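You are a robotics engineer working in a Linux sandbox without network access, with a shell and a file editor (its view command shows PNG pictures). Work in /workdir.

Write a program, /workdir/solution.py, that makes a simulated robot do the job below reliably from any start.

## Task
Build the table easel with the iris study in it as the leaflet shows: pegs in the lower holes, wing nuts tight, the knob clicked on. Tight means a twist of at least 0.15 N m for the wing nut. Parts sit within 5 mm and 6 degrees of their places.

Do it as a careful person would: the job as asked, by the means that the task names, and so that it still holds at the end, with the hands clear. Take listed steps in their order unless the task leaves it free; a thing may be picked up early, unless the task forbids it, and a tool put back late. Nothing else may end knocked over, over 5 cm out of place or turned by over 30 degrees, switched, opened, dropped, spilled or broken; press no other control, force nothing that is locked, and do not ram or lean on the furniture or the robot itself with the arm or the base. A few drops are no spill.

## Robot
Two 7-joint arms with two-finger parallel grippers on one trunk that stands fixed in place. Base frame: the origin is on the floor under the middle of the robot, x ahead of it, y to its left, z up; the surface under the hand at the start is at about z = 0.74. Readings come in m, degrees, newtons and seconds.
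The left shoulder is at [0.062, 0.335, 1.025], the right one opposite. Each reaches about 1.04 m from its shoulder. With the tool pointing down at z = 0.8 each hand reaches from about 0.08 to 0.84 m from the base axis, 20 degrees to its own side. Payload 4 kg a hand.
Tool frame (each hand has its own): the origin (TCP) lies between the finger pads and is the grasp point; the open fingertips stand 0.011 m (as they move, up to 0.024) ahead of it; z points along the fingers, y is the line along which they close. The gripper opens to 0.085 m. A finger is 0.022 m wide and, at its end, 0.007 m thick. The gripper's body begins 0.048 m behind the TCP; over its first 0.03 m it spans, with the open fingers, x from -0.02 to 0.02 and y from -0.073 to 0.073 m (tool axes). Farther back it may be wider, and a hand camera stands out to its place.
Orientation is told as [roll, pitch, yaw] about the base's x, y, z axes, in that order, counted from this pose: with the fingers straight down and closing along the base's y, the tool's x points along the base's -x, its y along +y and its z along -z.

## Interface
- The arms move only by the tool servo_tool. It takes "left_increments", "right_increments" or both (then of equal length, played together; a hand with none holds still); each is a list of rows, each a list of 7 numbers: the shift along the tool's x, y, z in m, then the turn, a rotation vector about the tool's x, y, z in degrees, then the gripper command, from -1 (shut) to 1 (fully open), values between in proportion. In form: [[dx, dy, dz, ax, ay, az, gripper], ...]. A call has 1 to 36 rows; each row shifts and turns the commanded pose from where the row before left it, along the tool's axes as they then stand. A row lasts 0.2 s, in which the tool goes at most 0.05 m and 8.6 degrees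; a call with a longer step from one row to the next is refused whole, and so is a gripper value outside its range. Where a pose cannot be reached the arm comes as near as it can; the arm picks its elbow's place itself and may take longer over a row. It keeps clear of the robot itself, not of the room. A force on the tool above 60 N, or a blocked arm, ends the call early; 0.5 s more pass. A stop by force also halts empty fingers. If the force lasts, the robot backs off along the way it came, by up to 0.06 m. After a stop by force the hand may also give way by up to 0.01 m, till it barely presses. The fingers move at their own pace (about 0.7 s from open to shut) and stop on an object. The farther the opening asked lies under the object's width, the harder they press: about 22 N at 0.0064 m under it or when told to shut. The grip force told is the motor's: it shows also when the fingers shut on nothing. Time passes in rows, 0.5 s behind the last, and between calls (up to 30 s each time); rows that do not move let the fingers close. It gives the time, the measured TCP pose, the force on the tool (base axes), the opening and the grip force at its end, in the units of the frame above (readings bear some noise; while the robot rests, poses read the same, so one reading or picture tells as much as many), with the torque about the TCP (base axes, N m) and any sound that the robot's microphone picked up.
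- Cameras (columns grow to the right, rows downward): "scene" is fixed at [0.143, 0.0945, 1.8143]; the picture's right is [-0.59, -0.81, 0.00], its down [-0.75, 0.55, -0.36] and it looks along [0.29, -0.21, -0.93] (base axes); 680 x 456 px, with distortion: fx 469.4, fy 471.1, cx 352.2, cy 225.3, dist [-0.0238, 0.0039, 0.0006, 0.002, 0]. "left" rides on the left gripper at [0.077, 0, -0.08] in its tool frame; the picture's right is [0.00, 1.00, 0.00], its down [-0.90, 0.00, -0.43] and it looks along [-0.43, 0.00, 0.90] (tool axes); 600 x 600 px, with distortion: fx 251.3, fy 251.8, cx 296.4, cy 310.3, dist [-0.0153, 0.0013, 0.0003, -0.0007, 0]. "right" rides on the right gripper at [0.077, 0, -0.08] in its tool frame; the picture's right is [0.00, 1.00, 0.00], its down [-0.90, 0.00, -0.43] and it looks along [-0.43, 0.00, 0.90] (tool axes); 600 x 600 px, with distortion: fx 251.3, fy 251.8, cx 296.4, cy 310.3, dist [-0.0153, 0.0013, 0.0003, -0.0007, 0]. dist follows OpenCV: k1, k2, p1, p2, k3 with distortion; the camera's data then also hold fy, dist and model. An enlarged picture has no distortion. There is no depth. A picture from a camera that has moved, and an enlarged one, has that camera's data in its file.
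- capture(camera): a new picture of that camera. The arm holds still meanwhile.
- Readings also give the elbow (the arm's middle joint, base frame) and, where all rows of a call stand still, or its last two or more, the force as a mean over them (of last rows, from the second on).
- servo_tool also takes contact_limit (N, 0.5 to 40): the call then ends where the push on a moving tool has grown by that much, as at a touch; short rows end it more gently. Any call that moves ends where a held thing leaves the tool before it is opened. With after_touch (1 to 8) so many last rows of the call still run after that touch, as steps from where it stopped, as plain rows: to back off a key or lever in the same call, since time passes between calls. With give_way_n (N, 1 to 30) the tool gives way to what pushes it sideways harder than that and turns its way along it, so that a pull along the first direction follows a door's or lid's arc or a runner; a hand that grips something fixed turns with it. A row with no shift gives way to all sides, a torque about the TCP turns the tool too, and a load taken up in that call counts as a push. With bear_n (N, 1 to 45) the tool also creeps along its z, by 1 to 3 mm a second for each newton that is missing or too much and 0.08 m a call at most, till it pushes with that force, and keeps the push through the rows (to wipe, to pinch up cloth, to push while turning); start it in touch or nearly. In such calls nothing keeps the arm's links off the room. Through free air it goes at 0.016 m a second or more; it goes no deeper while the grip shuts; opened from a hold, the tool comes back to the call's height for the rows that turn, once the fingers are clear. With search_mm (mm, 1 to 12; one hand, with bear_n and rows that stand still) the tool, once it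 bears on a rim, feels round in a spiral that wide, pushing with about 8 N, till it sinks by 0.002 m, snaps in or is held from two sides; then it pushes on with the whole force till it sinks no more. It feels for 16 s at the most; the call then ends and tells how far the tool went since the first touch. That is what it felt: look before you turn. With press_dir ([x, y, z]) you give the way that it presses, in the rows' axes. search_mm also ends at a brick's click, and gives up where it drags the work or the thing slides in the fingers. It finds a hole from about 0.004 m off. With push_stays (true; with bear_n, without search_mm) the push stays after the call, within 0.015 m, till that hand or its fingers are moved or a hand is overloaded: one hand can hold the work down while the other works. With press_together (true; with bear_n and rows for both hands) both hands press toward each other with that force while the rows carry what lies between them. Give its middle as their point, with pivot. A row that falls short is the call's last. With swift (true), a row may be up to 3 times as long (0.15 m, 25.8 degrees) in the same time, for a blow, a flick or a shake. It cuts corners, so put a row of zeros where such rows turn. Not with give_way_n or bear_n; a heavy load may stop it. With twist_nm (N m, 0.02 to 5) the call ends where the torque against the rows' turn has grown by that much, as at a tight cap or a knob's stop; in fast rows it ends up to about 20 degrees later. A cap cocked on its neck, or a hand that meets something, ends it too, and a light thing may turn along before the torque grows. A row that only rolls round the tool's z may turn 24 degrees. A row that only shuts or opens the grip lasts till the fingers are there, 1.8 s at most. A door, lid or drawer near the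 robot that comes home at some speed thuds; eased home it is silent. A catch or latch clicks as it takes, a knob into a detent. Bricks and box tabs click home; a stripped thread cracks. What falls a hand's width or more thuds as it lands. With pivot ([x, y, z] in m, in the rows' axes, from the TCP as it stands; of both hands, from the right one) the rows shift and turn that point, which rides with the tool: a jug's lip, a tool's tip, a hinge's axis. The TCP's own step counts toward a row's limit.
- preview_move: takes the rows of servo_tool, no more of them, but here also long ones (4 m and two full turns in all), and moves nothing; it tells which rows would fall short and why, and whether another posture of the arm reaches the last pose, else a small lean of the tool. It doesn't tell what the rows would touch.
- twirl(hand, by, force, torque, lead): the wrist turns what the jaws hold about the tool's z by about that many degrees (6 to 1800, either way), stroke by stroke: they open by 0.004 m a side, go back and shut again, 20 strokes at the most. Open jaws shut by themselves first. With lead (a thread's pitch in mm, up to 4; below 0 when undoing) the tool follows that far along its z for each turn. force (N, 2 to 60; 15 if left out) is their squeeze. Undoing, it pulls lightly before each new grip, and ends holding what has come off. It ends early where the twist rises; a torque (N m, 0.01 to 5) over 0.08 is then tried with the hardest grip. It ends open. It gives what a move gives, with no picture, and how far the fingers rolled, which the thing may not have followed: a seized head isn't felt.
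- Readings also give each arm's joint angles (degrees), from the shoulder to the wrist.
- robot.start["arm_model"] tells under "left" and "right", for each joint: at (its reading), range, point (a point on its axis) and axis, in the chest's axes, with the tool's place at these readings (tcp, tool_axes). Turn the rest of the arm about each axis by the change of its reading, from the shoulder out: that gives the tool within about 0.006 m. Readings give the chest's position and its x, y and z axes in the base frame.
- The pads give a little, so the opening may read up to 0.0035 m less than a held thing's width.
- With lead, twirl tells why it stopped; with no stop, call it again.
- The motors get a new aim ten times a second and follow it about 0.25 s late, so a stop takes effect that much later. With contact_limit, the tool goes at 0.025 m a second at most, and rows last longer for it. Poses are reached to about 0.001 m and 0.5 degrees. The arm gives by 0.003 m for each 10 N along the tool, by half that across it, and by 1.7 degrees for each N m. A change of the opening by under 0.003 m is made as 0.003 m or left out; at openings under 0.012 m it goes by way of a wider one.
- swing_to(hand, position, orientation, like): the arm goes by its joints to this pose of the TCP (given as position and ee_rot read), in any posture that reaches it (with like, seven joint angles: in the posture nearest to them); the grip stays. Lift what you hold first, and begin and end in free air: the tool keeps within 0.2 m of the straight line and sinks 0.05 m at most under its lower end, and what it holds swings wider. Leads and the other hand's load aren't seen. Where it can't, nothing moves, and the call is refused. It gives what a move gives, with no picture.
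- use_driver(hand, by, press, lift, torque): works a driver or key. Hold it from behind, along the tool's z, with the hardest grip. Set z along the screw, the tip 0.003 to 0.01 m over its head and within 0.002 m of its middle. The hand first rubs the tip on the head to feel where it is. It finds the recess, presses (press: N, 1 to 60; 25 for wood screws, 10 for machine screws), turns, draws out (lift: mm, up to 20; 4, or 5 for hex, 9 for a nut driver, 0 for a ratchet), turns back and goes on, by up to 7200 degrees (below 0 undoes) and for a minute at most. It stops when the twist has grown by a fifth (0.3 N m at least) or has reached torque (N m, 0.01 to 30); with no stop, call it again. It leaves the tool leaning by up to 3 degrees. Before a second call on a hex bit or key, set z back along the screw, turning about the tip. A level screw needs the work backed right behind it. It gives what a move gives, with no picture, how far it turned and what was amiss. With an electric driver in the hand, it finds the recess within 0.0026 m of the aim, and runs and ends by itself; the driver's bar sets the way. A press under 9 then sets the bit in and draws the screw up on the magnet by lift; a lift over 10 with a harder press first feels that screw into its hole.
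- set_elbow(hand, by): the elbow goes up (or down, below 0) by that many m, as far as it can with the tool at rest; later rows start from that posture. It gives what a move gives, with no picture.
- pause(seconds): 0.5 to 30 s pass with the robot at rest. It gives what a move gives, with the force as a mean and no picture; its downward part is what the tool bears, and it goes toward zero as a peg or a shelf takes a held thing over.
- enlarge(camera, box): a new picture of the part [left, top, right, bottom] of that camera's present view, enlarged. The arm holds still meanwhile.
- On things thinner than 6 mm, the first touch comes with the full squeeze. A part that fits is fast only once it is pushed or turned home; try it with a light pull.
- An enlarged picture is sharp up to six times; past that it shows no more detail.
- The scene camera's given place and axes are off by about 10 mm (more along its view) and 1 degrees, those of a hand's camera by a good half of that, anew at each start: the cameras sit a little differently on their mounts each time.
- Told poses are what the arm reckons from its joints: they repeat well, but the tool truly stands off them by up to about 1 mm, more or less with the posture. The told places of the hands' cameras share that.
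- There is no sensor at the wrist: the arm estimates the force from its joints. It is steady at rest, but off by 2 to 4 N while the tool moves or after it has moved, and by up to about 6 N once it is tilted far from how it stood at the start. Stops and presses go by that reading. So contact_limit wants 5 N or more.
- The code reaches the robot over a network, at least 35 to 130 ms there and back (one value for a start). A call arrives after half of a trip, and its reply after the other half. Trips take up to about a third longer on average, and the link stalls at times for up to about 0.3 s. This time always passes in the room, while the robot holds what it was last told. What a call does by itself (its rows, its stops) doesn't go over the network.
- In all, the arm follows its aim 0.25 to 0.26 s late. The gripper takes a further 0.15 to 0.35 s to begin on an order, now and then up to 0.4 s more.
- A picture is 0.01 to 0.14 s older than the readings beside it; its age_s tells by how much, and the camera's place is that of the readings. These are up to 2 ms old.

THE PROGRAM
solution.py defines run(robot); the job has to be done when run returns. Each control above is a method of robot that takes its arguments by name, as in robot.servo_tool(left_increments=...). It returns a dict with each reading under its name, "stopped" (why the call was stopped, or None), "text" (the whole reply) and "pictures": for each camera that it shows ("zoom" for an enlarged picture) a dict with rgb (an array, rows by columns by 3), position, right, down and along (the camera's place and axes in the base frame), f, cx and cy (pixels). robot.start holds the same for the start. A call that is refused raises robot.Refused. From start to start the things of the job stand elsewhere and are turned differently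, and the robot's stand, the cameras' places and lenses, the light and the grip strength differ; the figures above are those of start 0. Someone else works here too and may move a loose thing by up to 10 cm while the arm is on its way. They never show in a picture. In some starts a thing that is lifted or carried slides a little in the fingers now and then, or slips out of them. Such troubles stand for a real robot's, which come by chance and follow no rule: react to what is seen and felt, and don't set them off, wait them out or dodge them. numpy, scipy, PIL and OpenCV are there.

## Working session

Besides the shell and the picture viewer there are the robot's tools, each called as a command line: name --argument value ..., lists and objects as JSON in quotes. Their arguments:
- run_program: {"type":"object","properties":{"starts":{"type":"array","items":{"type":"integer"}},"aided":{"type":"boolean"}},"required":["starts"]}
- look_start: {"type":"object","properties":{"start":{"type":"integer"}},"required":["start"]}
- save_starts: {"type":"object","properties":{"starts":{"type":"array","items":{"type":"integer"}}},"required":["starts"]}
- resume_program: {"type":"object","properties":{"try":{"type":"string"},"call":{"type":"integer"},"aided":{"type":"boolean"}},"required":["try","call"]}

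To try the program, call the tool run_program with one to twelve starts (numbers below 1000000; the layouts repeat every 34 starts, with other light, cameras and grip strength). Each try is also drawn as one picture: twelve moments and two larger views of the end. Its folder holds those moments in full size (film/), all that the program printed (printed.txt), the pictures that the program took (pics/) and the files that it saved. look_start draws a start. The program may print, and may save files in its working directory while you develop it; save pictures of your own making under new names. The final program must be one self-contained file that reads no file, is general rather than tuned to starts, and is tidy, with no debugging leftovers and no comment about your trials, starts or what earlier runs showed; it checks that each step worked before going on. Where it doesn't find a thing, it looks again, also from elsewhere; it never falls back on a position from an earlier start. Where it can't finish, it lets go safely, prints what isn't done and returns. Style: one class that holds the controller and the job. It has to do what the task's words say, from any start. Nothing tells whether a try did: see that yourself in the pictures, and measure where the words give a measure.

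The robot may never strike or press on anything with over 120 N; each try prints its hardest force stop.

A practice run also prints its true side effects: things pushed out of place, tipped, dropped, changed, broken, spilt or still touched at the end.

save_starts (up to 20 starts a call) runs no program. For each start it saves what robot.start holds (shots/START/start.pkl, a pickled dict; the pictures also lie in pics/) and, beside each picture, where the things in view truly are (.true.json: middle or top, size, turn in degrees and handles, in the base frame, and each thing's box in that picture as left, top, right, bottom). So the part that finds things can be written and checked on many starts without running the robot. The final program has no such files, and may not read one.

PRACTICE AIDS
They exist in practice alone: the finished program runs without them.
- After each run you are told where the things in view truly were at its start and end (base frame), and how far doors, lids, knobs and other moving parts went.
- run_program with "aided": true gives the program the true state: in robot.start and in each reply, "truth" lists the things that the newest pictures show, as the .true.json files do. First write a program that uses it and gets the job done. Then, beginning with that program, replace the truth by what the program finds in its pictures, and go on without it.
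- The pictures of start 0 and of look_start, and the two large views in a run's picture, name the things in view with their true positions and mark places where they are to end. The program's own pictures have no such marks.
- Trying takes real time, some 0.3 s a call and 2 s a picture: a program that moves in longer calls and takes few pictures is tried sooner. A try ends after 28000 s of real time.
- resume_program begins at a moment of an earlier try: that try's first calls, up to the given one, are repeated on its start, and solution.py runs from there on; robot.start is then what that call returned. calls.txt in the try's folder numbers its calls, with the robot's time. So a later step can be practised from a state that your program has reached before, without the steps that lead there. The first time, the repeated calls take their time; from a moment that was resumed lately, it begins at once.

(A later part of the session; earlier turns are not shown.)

```bash
cd /workdir && cat src/d_parts.py src/m_class.py src/t_job.py dev/oracle.py
```

```text
# ---------------------------------------------------------------- the parts

def pair(make):
    """What make gives for the left and for the right side, in one list."""
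    return [thing for side in (-1, 1) for thing in make(side)]


def bores(radius, height):
    return pair(lambda s: ring((70 * s, 0, 0), 2, radius, -1, True) + ring((70 * s, 0, height), 2, radius, 1, True))


def slot(floor=-1):
    return block(25, 11, (floor, 60))


def kind(form, tone, rests, grips, turns=1, heavy=False):
    """A kind of part.

    rests names the axes that may point up as it lies loose, the usual one first. grips lists the
    closing axis and the block between the pads, with 'round' where they touch it along a line only.
    Turned about its z by a turns-th of a circle, it is the same.
    """
    ups = {'z': np.eye(4), '-z': turn('x', 180), 'y': turn('x', 90), '-y': turn('x', -90),
           'x': turn('y', -90), '-x': turn('y', 90)}
    lying = []
    for name in rests.split():
        outline = apply(ups[name], corners(form.bounds))
        lying.append(shift(*-outline.mean(0)[:2], -outline[:, 2].min()) @ ups[name])
    return Record(form=form, tone=tone, rests=lying, layings=[(rest, np.eye(4)) for rest in lying], grips=grips,
                  heavy=heavy, grasps=None,
                  small=np.ptp(form.bounds, axis=1).max() < 0.04,
                  alike=np.array([turn('z', 360 * i / turns) for i in range(turns)]))


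WING = [(6.5, 1.65), (11.9, 4.1), (16.8, 12.9), (15.9, 17.8), (11.3, 17.8), (6.2, 10.1)]
KINDS = {
    'sole': kind(shape([block(210, 50, (0, 28))],
                       [slot(8)] + pair(lambda s: [block((70 * s - 15.5, 70 * s + 15.5), 60, (12, 40))])),
                 'dark', 'z -z y', [('y', block(100, 50, (0, 28))), ('z', block(100, 50, (0, 28)))], 2, heavy=True),
    'foot': kind(shape([block(30, (-85, 75), (0, 20)), block(30, 72, (0, 52))],
                       [block(40, 51, (-1, 12)), block(19, 19, (-1, 60))], [(0, -66, 20, 32.5, 4)],
                       ring((0, -66, 33.5), 2, 3.3, 1) + ring((0, -66, 20), 2, 4, 1, convex=False), fillet=0.6),
                 'light', 'z x -x -z', [('x', block(30, 72, (12, 52))), ('y', block(30, 72, (20, 52)))]),
    'upright': kind(shape([block(18, 18, (0, 178))], [], [(0, 0, 178, 201, 3)],
                          pair(lambda s: ring((0, 9 * s, 58), 1, 4.4, s, True) + ring((0, 9 * s, 86), 1, 4.4, s, True))
                          + ring((0, 0, 201), 2, 2, 1), fillet=0.3),
                    'light', '-y x', [('x', block(18, 18, (0, 178))), ('y', block(18, 18, (0, 178)))], 2),
    'peg': kind(shape(rods=[(0, 0, 0, 19, 7), (0, 0, -16, 0, 4)], extra=[block(4, 4, (-17, 20))],
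                      lines=ring((0, 0, 0), 2, 7, -1) + ring((0, 0, 20), 2, 6, 1) + ring((0, 0, -17), 2, 3, -1)),
                'dark', 'y -z', [('x', block(14, 14, (0, 19)), 'round')], 12),
    'trough': kind(shape([block(176, 34, (0, 16))], [block(116, 24, (5, 30))], lines=bores(4.6, 16), fillet=0.3),
                   'light', 'z -z y', [('y', block(176, 34, (0, 16))), ('z', block(176, 34, (0, 16)))], 2),
    'ledge': kind(shape([block(190, (-40, 18), (0, 16))], [slot(), block(108, (-28, -14.4), (5, 30))]
                        + pair(lambda s: [block((70 * s - 9.5, 70 * s + 9.5), 19, 60)]), fillet=0.3),
                  'light', 'z -z y -y', [('y', block(190, (-40, 18), (0, 16))), ('z', block(190, (-40, 18), (0, 16)))]),
    'rail': kind(shape([block(176, 28.5, (0, 12))], [slot()], lines=bores(3.87, 12), fillet=0.3),
                 'light', 'z y', [('y', block(176, 28.5, (0, 12))), ('z', block(176, 28.5, (0, 12)))], 2),
    'nut': kind(shape(rods=[(0, 0, 0, 9.15, 6.5)],
                      extra=pair(lambda s: [block(sorted((6.5 * s, 12.8 * s)), 2.5, (3, 12)),
                                            block(sorted((10.2 * s, 16.9 * s)), 2.5, (9, 17.8))]),
                      lines=ring((0, 0, 0), 2, 6.5, -1) + ring((0, 0, 9.15), 2, 6.5, 1)
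                      + pair(lambda s: plate([(s * x, z) for x, z in WING][::s], 2.5))),
                'brass', 'y z', [], 2),
    'mast': kind(shape([block(24, 10, (0, 248))], [], [(0, 0, 248, 257, 3)], ring((0, 0, 257), 2, 2.5, 1), fillet=0.7),
                 'light', 'x y', [('y', block(24, 10, (0, 248))), ('x', block(24, 10, (0, 248)))], 2),
    'study': kind(shape([block(100, 12, (0, 147))], fillet=0.3),
                  'paper', 'z -y y x -x', [('y', block(100, 12, (121, 147)))]),
    'clamp': kind(shape([block(52, (-35, 12), (0, 18))], [block(25.5, 11.5, 60), block(60, (-28.6, -13.5), (-1, 5))],
                        fillet=0.7),
                  'light', 'z -z y -y x -x', [('x', block(52, (-35, 12), (0, 18))), ('y', block(52, (-35, 12), (0, 18))),
                                              ('z', block(52, (-35, 12), (0, 18)))]),
    'knob': kind(shape(rods=[(0, 0, 0, 13, 11)], extra=[block(8, 8, (0, 16))],
                       lines=ring((0, 0, 0), 2, 11, -1), contours=ring((0, 0, 13), 2, 11, 1)),
                 'dark', 'z -z y', [('x', block(22, 22, (0, 13)), 'round')], 12),
}
FINGER_ROOM = 0.007

# Let go on its side, a wing nut rolls onto a wing. So it is stood on its base; from a lean it rights itself.
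NUT_ROLL = 18
KINDS['nut'].rests += [KINDS['nut'].rests[0] @ turn('z', side * NUT_ROLL) for side in (-1, 1)]
KINDS['nut'].layings = [(KINDS['nut'].rests[1], about((0, -0.0065 * side, 0), turn('x', 32 * side))) for side in (0, 1, -1)]


def block_pinches(sort):
    """Yields the pinches of a part's grips: the pose of the fingertips' middle, the width and the cost."""
    for name, box, *touch in sort.grips:
        closing = 'xyz'.index(name)
        short, long = sorted({0, 1, 2} - {closing}, key=lambda a: box[a, 1] - box[a, 0])
        if touch:
            short, long = 1 - closing, 2
        size = box[:, 1] - box[:, 0]
        spots = np.tile(box.mean(1), (int(size[long] / 0.002) + 1, 1 if touch else int(size[short] / 0.002) + 1, 1))
        spots[..., long] += np.linspace(-0.48, 0.48, spots.shape[0])[:, None] * size[long]
        spots[..., short] += 0 if touch else np.linspace(-0.45, 0.45, spots.shape[1]) * size[short]
        spots = spots.reshape(-1, 3)
        full = min(len(spots), 11 if touch else 110)
        pace, brim = np.clip(size[long] / 8, 0.0015, 0.012), 0.003 if touch else 1e-9
        for angle in np.radians(np.arange(0, 360, 15)):
            z = np.cos(angle) * np.eye(3)[long] + np.sin(angle) * np.eye(3)[short]
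            rotation = np.stack([np.cross(np.eye(3)[closing], z), np.eye(3)[closing], z], 1)
            depths = [np.sign(z[short]) * (size[short] / 2 - spare - 0.011 * abs(z[long]))
                      for spare in (0.0022, 0.006, 0.013, 0.022)] if abs(z[short]) > 0.01 else [0.0]
            for depth, along in itertools.product(depths, np.arange(-size[long] / 2 - 0.006, size[long] / 2 + 0.01, pace)):
                tip = box.mean(1) + depth * np.eye(3)[short] + along * np.eye(3)[long]
                seen = (spots - tip) @ rotation
                held = np.clip(np.min([0.011 - np.abs(seen[:, 0]), -seen[:, 2], seen[:, 2] + 0.034], 0) / brim, 0, 1)
                if held.sum() >= (3.5 if touch else 0.45 * min(full, 60)):
                    lever = np.linalg.norm(np.delete(held @ spots / held.sum() - sort.form.middle, closing))
                    yield (frame(rotation, tip), size[closing],
                           2 * (1 - min(held.sum() / full, 1)) + (lever / (0.012 if sort.heavy else 0.09)) ** 2)


def nut_pinches():
    """Yields the pinches of a wing nut: its boss from above, and its wing tips, also where it has rolled onto one."""
    yield frame(FINGERS_DOWN, (0, 0, 0.0027)), 0.013, 0.0
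    for side in (0, 180):
        tips = turn('z', side) @ frame([[0, 1, 0], [0, 0, -1], [-1, 0, 0]], (0, 0, 0.0135))
        for roll in (0, NUT_ROLL, -NUT_ROLL):
            yield turn('z', roll) @ tips @ shift(0, 0, 0.0056), 0.034 - 0.001 * bool(roll), 1.0 * bool(roll)
        for lean in (30, 45, 60):
            margin = 0.0056 / (np.cos(np.radians(lean)) + np.sin(np.radians(lean)))
            yield tips @ turn('y', lean) @ shift(0.011 - margin, 0, margin), 0.034, 0.6


def grasps_of(sort):
    """All the ways to pinch a kind of part: tool poses in its frame, widths, the hand's boxes and costs."""
    if sort.grasps is not None:
        return sort.grasps
    found = [(pinch @ shift(0, 0, -fingertip(width)) @ turn('z', flip), width, cost)
             for pinch, width, cost in (block_pinches(sort) if sort.grips else nut_pinches()) for flip in (0, 180)]
    tools, widths, costs = map(np.array, zip(*found))
    boxes = np.array([hand_boxes(w, FINGER_ROOM) for w in np.unique(widths)])[np.unique(widths, return_inverse=True)[1]]
    fine = (costs < 4) & (clearance(placed(boxes, tools), placed(sort.form.hull, np.eye(4))[0], 0.001) > -0.0003)
    fine = np.nonzero(fine)[0][np.argsort(costs[fine], kind='stable')]
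    copies = sort.alike[:max(len(sort.alike) // 2, 1)]
    index = np.repeat(fine, len(copies))
    sort.grasps = Record(tool=(copies @ tools[fine, None]).reshape(-1, 4, 4), width=widths[index],
                         boxes=boxes[index], cost=costs[index])
    return sort.grasps


def step(name, seat, mates, leads, sights=(), stands=np.eye(4)):
    """A step of the leaflet, in the sole's frame and in mm.

    mates are the earlier steps whose parts take this one, each with the point where it enters. leads
    are the offsets that the part passes, counted back from its seat; sights its points that have to be seen.
    """
    return Record(name=name, seat=shift(*np.array(seat) * MM) @ stands, leads=np.array(leads) * MM,
                  mates=[(number, np.array(point) * MM) for number, point in mates], sights=np.array(sights) * MM)


SIDES = ((0, -70), (1, 70))
LEAFLET = (
    [step('sole', (0, 0, 0), [], [(0, 0, 70)])]
    + [step('foot', (x, 0, 0), [(0, (x, 0, 28))], [(0, 0, 22), (0, 0, 50)]) for _, x in SIDES]
    + [step('upright', (x, 0, 12), [(1 + i, (x, 0, 52))], [(0, 0, 46), (0, 0, 66)], [(0, 0, 0), (0, 0, -20)])
       for i, x in SIDES]
    + [step('peg', (x, -9, 70), [(3 + i, (x, -9, 70))], [(0, -23, 0), (0, -45, 0)], [(0, 0, -25)], turn('x', 90))
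       for i, x in SIDES]
    + [step('trough', (0, -66, 20), [(1 + i, (x, -66, 33)) for i, x in SIDES], [(0, 0, 19), (0, -15, 45)]),
       step('ledge', (0, 0, 77), [(3 + i, (x, 0, 190)) for i, x in SIDES], [(0, 0, 142), (0, 0, 162)]),
       step('rail', (0, 0, 190), [(3 + i, (x, 0, 213)) for i, x in SIDES], [(0, 0, 29), (0, 0, 49)])]
    + [step('nut', (x, 0, 207.8), [(3 + i, (x, 0, 213))], [(0, 0, 12), (0, 0, 35)]) for i, x in SIDES]
    + [step('mast', (0, 0, 8), [(9, (0, 0, 202))], [(0, 0, 200), (0, 0, 220)], [(0, 0, 0), (0, 0, -20)]),
       step('study', (0, -21.2, 82), [(8, (0, -21.2, 93))], [(0, 0, 17), (0, -40, 35)]),
       step('clamp', (0, 0, 224), [(12, (0, 0, 256))], [(0, 0, 47), (0, 0, 67)]),
       step('knob', (0, 0, 256), [(12, (0, 0, 265))], [(0, 0, 15), (0, 0, 35)])])
STUDY = 13

# How far a part may be off its seat: along x, y and z in mm, and about them in degrees.
PLAY = {'sole': (1.5, 1.5, 0.8, 0.15, 0.15, 0.6), 'foot': (0.35, 0.35, 0.05, 0, 0, 0.5),
        'upright': (0.5, 0.5, 0.1, 0.4, 0.4, 1.5), 'peg': (1, 1, 1, 0, 0, 0), 'trough': (0.7, 0.7, 0.2, 0, 0, 0.4),
        'ledge': (1, 1, 0.5, 0.7, 0.4, 0.5), 'rail': (1.5, 1.5, 0.2, 0.3, 0.2, 0.6), 'nut': (1, 1, 0.5, 0, 0, 5),
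        'mast': (0.5, 0.5, 0.1, 0.3, 0.3, 2), 'study': (3, 0.6, 0.5, 1, 0.3, 0.6), 'clamp': (1.5, 1.5, 1, 2, 1, 1.5),
        'knob': (1.5, 1.5, 1, 0, 0, 0)}


# ---------------------------------------------------------------- the job

class Trouble(Exception):
    """A step went amiss and has to be thought out anew."""


WIDE_OPEN = 0.085
LIFT = 0.07
FLOOR_ROOM = 0.0007
TOUCH = 6.0
HANDY = np.array([0.47, -0.05])
CAMERA = frame(Rotation.from_matrix([[0, -0.902, -0.431], [1, 0, 0], [0, -0.431, 0.902]]).as_matrix(), (0.077, 0, -0.08))
EASEL_ROOM = np.array([block(214, 54, (0, 28)), block(180, (-88, 78), (0, 52))])
RACK = block(72, 52, (-6, 13))
RACK_FLOOR = 0.006
CHEST = block((-150, 155), 920, (780, 905))

# The pads turn a wing nut as paddles, one on each wing; their squeeze times 0.055 m is the twist.
PADDLE_OPENING = 0.017
CLEAR_OF_WINGS = 0.044
PADDLE_HEIGHT = 0.2045
TIGHT_SQUEEZE = 4.8
TIGHT_HEIGHT = 0.202
KNOB_TOP = 0.273


class EaselBuilder:
    """Drives the robot and builds the easel.

    parts lists the parts in the order of the leaflet; the first so many that are done stand in
    the easel, whose frame is the site. A part that has to be looked for has no pose.
    """

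    def __init__(self, robot):
        self.robot, self.reply = robot, robot.start
        chest = np.array(robot.start['chest position'])
        self.hands = [Record(name=name, arm=make_arm(robot.start['arm_model'][name], chest), opening=WIDE_OPEN,
                             load=None, hold=None, width=0.0, origin=None, escape=[], mount=np.eye(4), doubt=1.0,
                             pictures=0) for name in ('left', 'right')]
        for hand in self.hands:
            hand.aim = self.tool(hand)
            hand.lens = make_view(robot.start['pictures'][hand.name], hand.name)
            hand.camera = inverse(hand.aim) @ hand.lens.told
        self.scene = make_view(robot.start['pictures']['scene'], 'scene')
        self.scene_mount = np.eye(4)
        self.height = 0.74
        self.middle = on_plane(self.scene, self.scene.centre, self.height)
        self.fixtures = {'chest': placed(CHEST[None], np.eye(4))[0]}
        self.table = self.site = self.reserved = self.cover = None
        self.parts = [Record(name=step.name, sort=KINDS[step.name], pose=None, last=self.middle, shunned=[],
                             layings=0, fast=step.name not in ('nut', 'knob')) for step in LEAFLET]
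        self.done = 0
        self.clicked = self.unsure = False
        self.random = np.random.default_rng(1)

    def built(self):
        return self.parts[:self.done]

    def loose(self):
        return [part for part in self.parts[self.done:] if part.pose is not None]

    def missing(self):
        return [part for part in self.parts if part.pose is None]

    def number(self, part):
        return next(i for i, each in enumerate(self.parts) if each is part)

    @staticmethod
    def centre(part):
        return apply(part.pose, part.sort.form.middle)

    def lose(self, part):
        part.last, part.pose, part.layings = self.centre(part), None, 0

    # ------------------------------------------------------------ the job

    def advance(self):
        """Does the next thing that brings the easel on."""
        if self.done and not self.built()[-1].fast:
            part, self.unsure = self.built()[-1], True
            (self.tighten if part.name == 'nut' else self.click_on)(part)
            self.unsure = False
            return
        name = LEAFLET[self.done].name
        if any(part.last is not None for part in self.missing()) or all(part.name != name for part in self.loose()):
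            self.search()
        if all(part.name != name for part in self.loose()):
            raise Trouble(f'the {name} is not to be found')
        if self.site is None:
            self.choose_site()
            return
        move = self.plan()
        self.pick(move)
        if move.step and self.done:
            self.clicked, self.unsure = False, True
            self.seat(move)
            self.unsure = False
        else:
            self.lay(move.hand, move.goal, move.tool, move.place, move.lean)
            if move.step:
                self.enter(move.part)
                self.site = move.part.pose
        move.part.shunned = []

    def back_off(self):
        """Draws the hands out of where they are, and lays what they hold back where it came from."""
        for hand in self.hands:
            way, hand.escape = hand.escape, []
            if way and hand.load is None and self.reading(hand, 'gripper_force') > 1:
                self.set_jaws(hand, self.reading(hand, 'opening') + FINGER_ROOM)
            for pose in way:
                self.push(hand, pose)
            if hand.load is not None:
                self.lay(hand, hand.origin.pose, inverse(hand.origin.pose) @ hand.origin.tool, hand.origin.joints)

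    def review(self):
        """Looks at the easel from two sides, to tell whether its last part has left it or the next has fallen in."""
        height = max(self.centre(part)[2] for part in self.built())
        views = self.look_around(self.hands, np.array([*self.site[:2, 3], (height + self.height) / 2]), 0.3, [(20, 40)] * 2)
        starts = [shift(x, y) @ turn('z', yaw) for x, y, yaw in itertools.product((-0.01, 0.01), (-0.01, 0.01), (-4, 4))]
        self.unsure = False
        if not views:
            return
        if self.refit(views, self.built(), self.site, (5, 5, 1, 0, 0, 3), starts, 0.008).share < 0.5 and self.done == 1:
            self.lose(self.parts[0])
            self.site, self.done = None, 0
        elif not self.is_seated(views):
            self.lose(self.built()[-1])
            self.done -= 1
        for part in self.missing():
            if self.done and part.name == LEAFLET[self.done].name:
                guess = Record(sort=part.sort, pose=self.target(LEAFLET[self.done]) @ LEAFLET[self.done].seat)
                result = self.adjust(views, [([guess], guess.pose, PLAY[part.name])], 0.003)
                if result.count > 20 and result.share > 0.7:
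                    part.pose, part.last = result.poses[id(guess)], None
                    self.enter(part)
                return

    def is_finished(self):
        return self.done == len(LEAFLET) and self.parts[-1].fast

    def build(self):
        """Builds the easel; after a trouble it backs off, looks again and goes on."""
        troubles, tasks = [0] * (len(LEAFLET) + 1), [self.survey]
        while (tasks or not self.is_finished()) and max(troubles) < 10:
            task = tasks.pop(0) if tasks else self.advance
            try:
                task()
            except Trouble as trouble:
                print(f'With {self.done} parts in place: {trouble}.')
                troubles[self.done] += 1
                tasks = [self.back_off] + [self.survey] * ('unseen' in self.fixtures) + [self.review] * self.unsure

    def finish(self):
        """Lets go of everything, clears the hands away and tells what is not done."""
        for hand in self.hands:
            try:
                self.back_off()
                self.park(hand)
            except Trouble as trouble:
                print(f'While clearing away: {trouble}.')
        undone = [part.name for number, part in enumerate(self.parts) if number >= self.done or not part.fast]
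        print('Not done: ' + ', '.join(undone) + '.' if undone else 'The easel is built.')


def run(robot):
    builder = EaselBuilder(robot)
    try:
        builder.build()
    finally:
        builder.finish()
exec(open('/workdir/dev/load.py').read())
import traceback
class Kin(FakeRobot):
    def __init__(s,n):
        super().__init__(n); s.r={k:v for k,v in s.start.items() if k!='pictures'}; s.r['text']=''; s.r['stopped']=None
        s.arm={h:make_arm(s.start['arm_model'][h],np.array(s.start['chest position'])) for h in('left','right')}
        s.T={h:pose_from_reading(s.r[h+'_position'],s.r[h+'_ee_rot']) for h in s.arm}; s.width=0; s.rolled=0; s.t=0; s.swings=0; s.short=0; s.calls=0
    def out(s,h):
        s.r[h+'_position']=s.T[h][:3,3].tolist(); s.r[h+'_ee_rot']=angles_of(s.T[h]); s.r['time']=s.t; s.calls+=1; return dict(s.r)
    def servo_tool(s,**a):
        h='left' if 'left_increments' in a else 'right'; rows=a[h+'_increments']; P=[]; assert 0<len(rows)<=36
        for r in rows:
            assert np.linalg.norm(r[:3])<=.05 and np.linalg.norm(r[3:6])<=(24 if not any(r[:5]) else 8.6) and abs(r[6])<=1,r
            s.T[h]=s.T[h]@nudge([*r[:3],*np.radians(r[3:6])]); P.append(s.T[h]); s.t+=max(.2,np.linalg.norm(r[:3])/.025*('contact_limit' in a))
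        s.t+=.7
        if not any(any(r[:5]) for r in rows): p=[np.array(s.r[h+'_joint angles'])-np.eye(7)[6]*sum(r[5] for r in rows)]
        else: p=track(s.arm[h],np.array(s.r[h+'_joint angles']),P)
        if p is None:
            s.short+=1; print('      !! short',h,tdesc(P[-1]),np.round(s.r[h+'_joint angles']),[f.name for f in traceback.extract_stack()[-7:-3]])
            Q=postures(s.arm[h],P[-1][None])[0]; c=np.abs(np.nan_to_num(Q,nan=999)-s.r[h+'_joint angles']).max(1); q=Q[c.argmin()] if c.min()<500 else np.array(s.r[h+'_joint angles'])
        else: q=p[-1]
        s.r[h+'_joint angles']=q.tolist(); o=(rows[-1][6]+1)/2*.085
        s.r[h+'_opening']=max(o,s.width if h==s.wh else 0)
        if abs(o-.017)<1e-6 and rows[0][5]>0: s.rolled+=sum(r[5] for r in rows)
        s.r[h+'_gripper_force']=max(0,(s.rolled-2000)/10)
        s.r['text']='heard: snap' if o==0 and not s.width else ''
        return s.out(h)
    wh=None
    def swing_to(s,hand,position,orientation,like):
        s.T[hand]=pose_from_reading(position,orientation); s.r[hand+'_joint angles']=like; s.t+=5; s.swings+=1; return s.out(hand)
class Oracle(EaselBuilder):
    verbose=True
    def survey(s):
        T=true_parts(s.n)
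        s.fixtures['unseen'] = placed(block((250, 1500), 3000, (0, 940))[None], np.eye(4))[0]
        for h in s.hands: h.rest=s.resting_place(h)
        s.scene.blockers=[(CHEST[None],np.eye(4),0.)]+[b for h in s.hands for b in as_blockers(s.arm_boxes(h),-.008)]
        ok=s.read_room(s.scene)
        for h in s.hands: s.park(h)
        del s.fixtures['unseen']
        for p in s.parts:
            i=next((i for i,t in enumerate(T) if t.name==p.name),None)
            if i is None: print('NO TRUTH',p.name); raise SystemExit
            p.pose=T.pop(i).pose; p.last=None
        s.fixtures['rack']=placed(RACK[None],s.parts[13].pose)[0]
    def picture(s,hand,points=None,margin=12): s.robot.t+=.2; return Record(tool=s.tool(hand) if hand else None,hand=hand)
    def look_over(s,h,p): pass
    def glance(s): pass
    def check_hold(s,h,around=None): return Record()
    def refit(s,*a): return Record(count=100,share=1)
    def measure(s,m,*a): s.meas+=1
    def is_seated(s,v): return True
    def see_from_above(s,h,p,d): return .202
    def review(s): s.unsure=False
    meas=0
    def pick(s,m):
        s.log.append(f"{m.part.name}{'' if m.step else '>'}:{m.hand.name[0]}{m.cost:.1f}")
        if s.verbose: print(f'   t={s.robot.t:.0f}',m.part.name,m.hand.name,'seat' if m.step else 'stage',round(m.cost,2),tdesc(m.part.pose@m.tool),'|',tdesc(m.goal@m.tool),'cpu',round(time.time()-s.t0,1))
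        s.robot.width=0; s.m=m; super().pick(m)
    def set_jaws(s,h,o):
        s.robot.wh=h.name; s.robot.width=s.m.width if o==0 and sys._getframe(1).f_code.co_name=='pick' else 0
        super().set_jaws(h,o)
    def tighten(s,n): s.robot.rolled=0; super().tighten(n); s.robot.rolled=0
    def peek(s,m):
        k=np.linalg.eigvalsh(s.insight(m,m.hand.aim)); n=s.meas; super().peek(m); s.log[-1]+='*'*(s.meas-n)
        if s.verbose: print('        insight',k.round(1).ravel(),'peeks',s.meas-n)
    def rehearse(s,b):
        r=super().rehearse(b)
        if s.verbose: print('      site',s.site[:2,3],round(heading(s.site[:3,0])),round(r[0],1),'budget',round(b,1))
        return r
if __name__=='__main__':
    for n in map(int,sys.argv[1].split(',')):
        s=Oracle(Kin(n)); s.n=n; s.t0=time.time(); s.log=[]; s.verbose=len(sys.argv)>2
        try: s.build(); s.finish()
        except SystemExit: continue
        print(f'== {n} site {s.site[:2,3].round(2)} {heading(s.site[:3,0]):.0f} t={s.robot.t:.0f} calls={s.robot.calls} swings={s.robot.swings} short={s.robot.short} cpu={time.time()-s.t0:.0f}',' '.join(s.log),flush=True)
```

```bash
cd /workdir && cat src/n_move.py src/p_look.py
```

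```text
    # ------------------------------------------------------------ moving the arms

    def call(self, control, **arguments):
        try:
            reply = getattr(self.robot, control)(**arguments)
        except self.robot.Refused as refusal:
            raise Trouble(f'{control} was refused: {refusal}')
        if 'left_position' in reply:
            self.reply = reply
        self.clicked |= bool(re.search('heard:.*(snap|click)', reply['text']))
        return reply

    def reading(self, hand, name):
        return np.array(self.reply[f'{hand.name}_{name}'], float)

    def tool(self, hand):
        return pose_from_reading(self.reading(hand, 'position'), self.reading(hand, 'ee_rot'))

    def joints(self, hand):
        return self.reading(hand, 'joint angles')

    def other(self, hand):
        return self.hands[hand is self.hands[0]]

    def follow(self, hand, poses, **options):
        """Leads the tool through the poses, a row for each; tells why it stopped early, if it did."""
        rows, way = [], [hand.aim]
        for pose in poses:
            for station in straight(way[-1], pose, 0.049, 8.5):
                change = inverse(way[-1]) @ station
                step, spin = change[:3, 3].round(4), np.degrees(rotation_vector(change[:3, :3])).round(2)
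                rows.append([*step.tolist(), *spin.tolist(), 2 * hand.opening / WIDE_OPEN - 1])
                way.append(way[-1] @ nudge([*step, *np.radians(spin)]))
        stopped = None
        for first in range(0, len(rows), 36):
            stopped = self.call('servo_tool', **{f'{hand.name}_increments': rows[first:first + 36]}, **options)['stopped']
            if stopped:
                break
        tool, hand.aim = self.tool(hand), way[-1]
        if stopped:
            fine = [between(a, b, share) for a, b in zip(way, way[1:]) for share in np.linspace(0, 1, 21)]
            hand.aim = min(fine, key=lambda pose: np.abs(pose - tool).sum())
        distance, angle = apart(hand.aim, tool)
        length = sum(np.linalg.norm(row[:3]) + np.linalg.norm(row[3:6]) * MM for row in rows)
        hand.doubt += 0.01 + (length / 0.15) ** 2 + bool(stopped)
        if (distance > 0.003 or angle > 2) and np.linalg.norm(self.reading(hand, 'force')) < 5:
            hand.aim, hand.doubt = tool, 1.0
        elif not options and not stopped and length > 0.0025 and distance < 0.003:
            hand.doubt /= 1 + hand.doubt
            hand.aim = between(hand.aim, tool, hand.doubt)
        self.feel_load(hand)
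        return stopped

    def feel_load(self, hand):
        """Makes sure that the fingers still hold what they took."""
        opening = self.reading(hand, 'opening')
        if hand.load is not None and opening < hand.width - 0.004:
            part = hand.load
            part.pose = self.tool(hand) @ hand.hold
            if opening > 0.001:
                opening = self.call('pause', seconds=1.0)[f'{hand.name}_opening']
            if opening > 0.001:
                hand.width = float(opening)
                raise Trouble(f'the {part.name} has tipped in the fingers')
            hand.load = None
            self.lose(part)
            raise Trouble(f'the {part.name} slipped out of the fingers')

    def go(self, hand, pose, pace=0.04, **options):
        return self.follow(hand, straight(hand.aim, pose, pace), **options)

    def push(self, hand, pose):
        """Moves gently toward a pose till something is firmly in the way; tells how far short the tool stays."""
        left = np.inf
        for _ in range(5):
            stopped = self.go(hand, pose, 0.005, contact_limit=TOUCH)
            before, left = left, apart(self.tool(hand), pose)[0]
            if not stopped or left < 0.0025 or before - left < 0.001:
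                break
        return left

    def twist(self, hand, rows, **options):
        """Rolls the tool about its z and works the jaws; each row is an angle and an opening. Tells how far it got."""
        increments = [[0, 0, 0, 0, 0, float(angle), 2 * opening / WIDE_OPEN - 1] for angle, opening in rows]
        stopped = self.call('servo_tool', **{f'{hand.name}_increments': increments}, **options)['stopped']
        angle = sum(angle for angle, _ in rows)
        if stopped:
            angle = (heading((inverse(hand.aim) @ self.tool(hand))[:3, 0]) + 90) % 360 - 90
        hand.aim, hand.opening = self.tool(hand) if stopped else hand.aim @ turn('z', angle), rows[-1][1]
        return angle, stopped

    def set_jaws(self, hand, opening):
        hand.opening = float(np.clip(opening, 0, WIDE_OPEN))
        self.follow(hand, [hand.aim])

    def swing(self, hand, pose, joints):
        self.call('swing_to', hand=hand.name, position=pose[:3, 3].tolist(), orientation=angles_of(pose),
                  like=joints.tolist())
        hand.aim, hand.doubt = self.tool(hand), 3.0
        self.feel_load(hand)

    def arm_boxes(self, hand, joints=None):
        joints = self.joints(hand) if joints is None else joints
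        return np.concatenate([placed(hand_boxes(hand.opening), forward(hand.arm, joints)[0])[0],
                               link_boxes(hand.arm, joints)[0]])

    def is_free(self, hand, stations, fixed, room=0.02):
        """Whether the arm and its load keep clear on the way from posture to posture."""
        path = np.concatenate([np.linspace(a, b, 2 * len(by_joints(hand.arm, a, b)) + 1)
                               for a, b in zip(stations, stations[1:])])
        tools = forward(hand.arm, path)[0]
        links = link_boxes(hand.arm, path)
        movers = placed(hand_boxes(hand.opening if hand.load is None else hand.width), tools)
        gap = clearance(links[:, 1:], fixed, 0.03)
        if hand.load is not None:
            load = placed(hand.load.sort.form.hull, tools @ hand.hold)
            gap = np.minimum(gap, [clearance(a[None], b, 0.03)[0] for a, b in zip(load, links)])
            movers = np.concatenate([movers, load], 1)
        gap = np.min([gap, clearance(movers, fixed, 0.03), lowest(movers) - self.height], 0)
        gone = np.cumsum(np.append(0, np.abs(np.diff(movers[:, :, 3], axis=0)).max((1, 2))))
        ends = np.minimum(gap[[0, -1]], room / 2) - 0.002
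        needed = np.minimum(room, np.minimum(ends[0] + 4 * room * gone, ends[1] + 4 * room * (gone[-1] - gone)))
        return bool((gap >= needed).all())

    def raised(self, hand, joints, by):
        """A posture near this one with the tool higher, and drawn in where the arm is too short."""
        start = forward(hand.arm, joints)[0]
        end = moved(start, by * UP)
        wrist = end[:3, 3] - end[:3, 2] * hand.arm.lengths[2] - hand.arm.shoulder
        spare = np.sqrt(max(0.71 ** 2 - wrist[2] ** 2, 0)) - np.hypot(*wrist[:2])
        path = track(hand.arm, joints, straight(start, moved(end, min(spare, 0) * unit(wrist * (1, 1, 0)))))
        return joints if path is None else path[-1]

    def detours(self, hand, start, end):
        """Postures to go by, the shortest ways first."""
        yield []
        rises = (0, 0.06, 0.13, 0.21, 0.3)
        before, after = ([self.raised(hand, joints, by) if by else joints for by in rises] for joints in (start, end))
        for i, k in sorted(itertools.product(range(5), repeat=2), key=sum)[1:]:
            yield [before[i]] * (i > 0) + [after[k]] * (k > 0)
        for _ in range(120):
            a, b = before[self.random.integers(5)], after[self.random.integers(5)]
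            middle = a + (b - a) * self.random.uniform(0, 1, 7) + self.random.normal(0, 20, 7)
            middle[1] -= self.random.uniform(0, 25)
            yield [a, np.clip(middle, hand.arm.range[:, 0] + 12, hand.arm.range[:, 1] - 12), b]

    def travel(self, hand, pose, joints):
        """Takes the tool through free air to a pose, in about this posture."""
        fixed = np.concatenate([self.obstacles(hand.load), self.arm_boxes(self.other(hand))])
        start = self.joints(hand)
        ways = (vias for room in (0.02, 0.008) for vias in self.detours(hand, start, joints)
                if self.is_free(hand, [start, *vias, joints], fixed, room))
        vias = next(ways, None)
        if vias is None:
            raise Trouble(f'the {hand.name} arm finds no free way')
        queue, now = [], start
        for number, (a, b) in enumerate(zip([start, *vias], [*vias, joints])):
            tools = list(forward(hand.arm, by_joints(hand.arm, a, b))[0])
            tools[-1] = pose if number == len(vias) else tools[-1]
            path = track(hand.arm, now, tools)
            if path is not None and np.abs(path[-1] - b).max() < 35:
                queue, now = queue + tools + tools[-1:], path[-1]
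            else:
                self.run_through(hand, queue)
                self.swing(hand, tools[-1], b)
                queue, now = [], self.joints(hand)
        self.run_through(hand, queue)
        if apart(self.tool(hand), pose)[0] > 0.004 or np.abs(self.joints(hand) - joints).max() > 50:
            self.swing(hand, pose, joints)

    def run_through(self, hand, poses):
        stopped = self.follow(hand, poses) if poses else None
        if stopped:
            raise Trouble(f'the {hand.name} arm was stopped: {stopped}')

    # ------------------------------------------------------------ measuring in pictures

    def picture(self, hand, points=None, margin=12):
        """A new view from a hand's camera (from the scene camera for no hand), enlarged round the points."""
        lens = hand.lens if hand else self.scene
        mount = hand.mount if hand else self.scene_mount
        lens.pose = (self.tool(hand) @ hand.camera if hand else lens.told) @ mount
        size = lens.size
        if points is not None:
            uv = np.clip(project(lens, points), 0, size - 1)
            share = float(np.clip(((np.ptp(uv, axis=0) + 2 * margin) / size).max(), 1 / 5, 1))
        if points is None or share > 0.9:
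            view = make_view(self.call('capture', camera=lens.camera)['pictures'][lens.camera], lens.camera)
        else:
            low = np.clip((uv.min(0) + uv.max(0) - share * size) / 2, 0, size * (1 - share))
            box = np.concatenate([low, low + share * size]).astype(int).tolist()
            view = make_view(self.call('enlarge', camera=lens.camera, box=box)['pictures']['zoom'], lens.camera)
        view.hand, view.pose = hand, view.told @ mount
        if hand:
            hand.pictures += 1
            hand.camera = between(hand.camera, inverse(self.tool(hand)) @ view.told, 1 / hand.pictures)
            view.tool = view.told @ inverse(hand.camera)
        view.blockers = [(CHEST[None], np.eye(4), 0.0)]
        for each in self.hands:
            boxes = hand_boxes(float(self.reading(each, 'opening')))
            view.blockers += ([(boxes[:9], self.tool(each), 0.0)] if each is hand
                              else as_blockers(self.arm_boxes(each), -0.008))
        return view

    def adjust(self, views, groups, reach, shown=None, cover=None, without=None):
        """Fits groups of parts to the views; each group is (parts, pivot, spreads in mm and degrees).

        The result tells the new poses, and for each part how many samples were in sight and matched.
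        reach is how far off, in metres, the parts may appear at first.
        """
        parts = list({id(part): part for members, _, _ in groups for part in members}.values())
        spreads = np.array([spread for _, _, spread in groups], float) * ([MM] * 3 + [np.pi / 180] * 3)
        free, starts = spreads > 0, [view.pose for view in views]
        pivots = [(pivot, inverse(pivot)) for _, pivot, _ in groups]
        poses = {}

        def arrange(numbers):
            sixes = np.zeros(spreads.shape)
            sixes[free] = numbers
            poses.update({id(part): part.pose for part in parts})
            for (members, _, _), (pivot, back), six in zip(groups[::-1], pivots[::-1], sixes[::-1]):
                motion = pivot @ nudge(six) @ back
                poses.update({id(part): motion @ poses[id(part)] for part in members})
            return [(part, view, start, part.sort.form, poses[id(part)]) for view, start in zip(views, starts)
                    for part in shown or parts]

        def others(part, _):
            return [(each.sort.form.solids, poses.get(id(each), each.pose), -0.0004) for each in self.parts
                    if each is not part and each is not without and each.pose is not None
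                    and np.linalg.norm(each.pose[:3, 3] - part.pose[:3, 3]) < 0.35]

        near = np.median([np.linalg.norm(apply(p.pose, p.sort.form.middle) - starts[0][:3, 3]) for p in shown or parts])
        widest = float(np.clip(reach * views[0].f / near, 3, 30))
        reaches = [r for r in (widest, widest / 2, widest / 4) if r > 3] + [3, 2]
        result = fit(arrange, spreads[free] if cover is None else cover + np.diag(spreads[free] ** 2), reaches, others)
        sights = arrange(result.numbers)
        result.poses = {key: rigid(pose) for key, pose in poses.items()}
        result.seen = {id(part): (0, 0.0) for part in parts}
        for (part, *_), (count, share) in zip(sights, result.support):
            before = result.seen[id(part)]
            result.seen[id(part)] = (before[0] + count, (before[0] * before[1] + count * share) / max(before[0] + count, 1))
        return result

    def accept(self, result):
        """Takes over the poses that a fit has found."""
        for part in self.parts:
            part.pose = result.poses.get(id(part), part.pose)
        if self.done:
            self.site = self.parts[0].pose

    def refit(self, views, parts, pivot, spread, starts, reach):
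        """Fits a rigid group of parts from where it is thought to be and from other starts, and keeps what fits best."""
        homes, best = [part.pose for part in parts], None
        for start in [np.eye(4), *starts]:
            for part, home in zip(parts, homes):
                part.pose = pivot @ start @ inverse(pivot) @ home
            result = self.adjust(views, [(parts, pivot @ start, spread)], reach)
            result.score = result.count * (result.share - 0.4)
            if best is None or result.score > best.score + 3 + 0.1 * abs(best.score):
                best = result
        self.accept(best)
        return best
```

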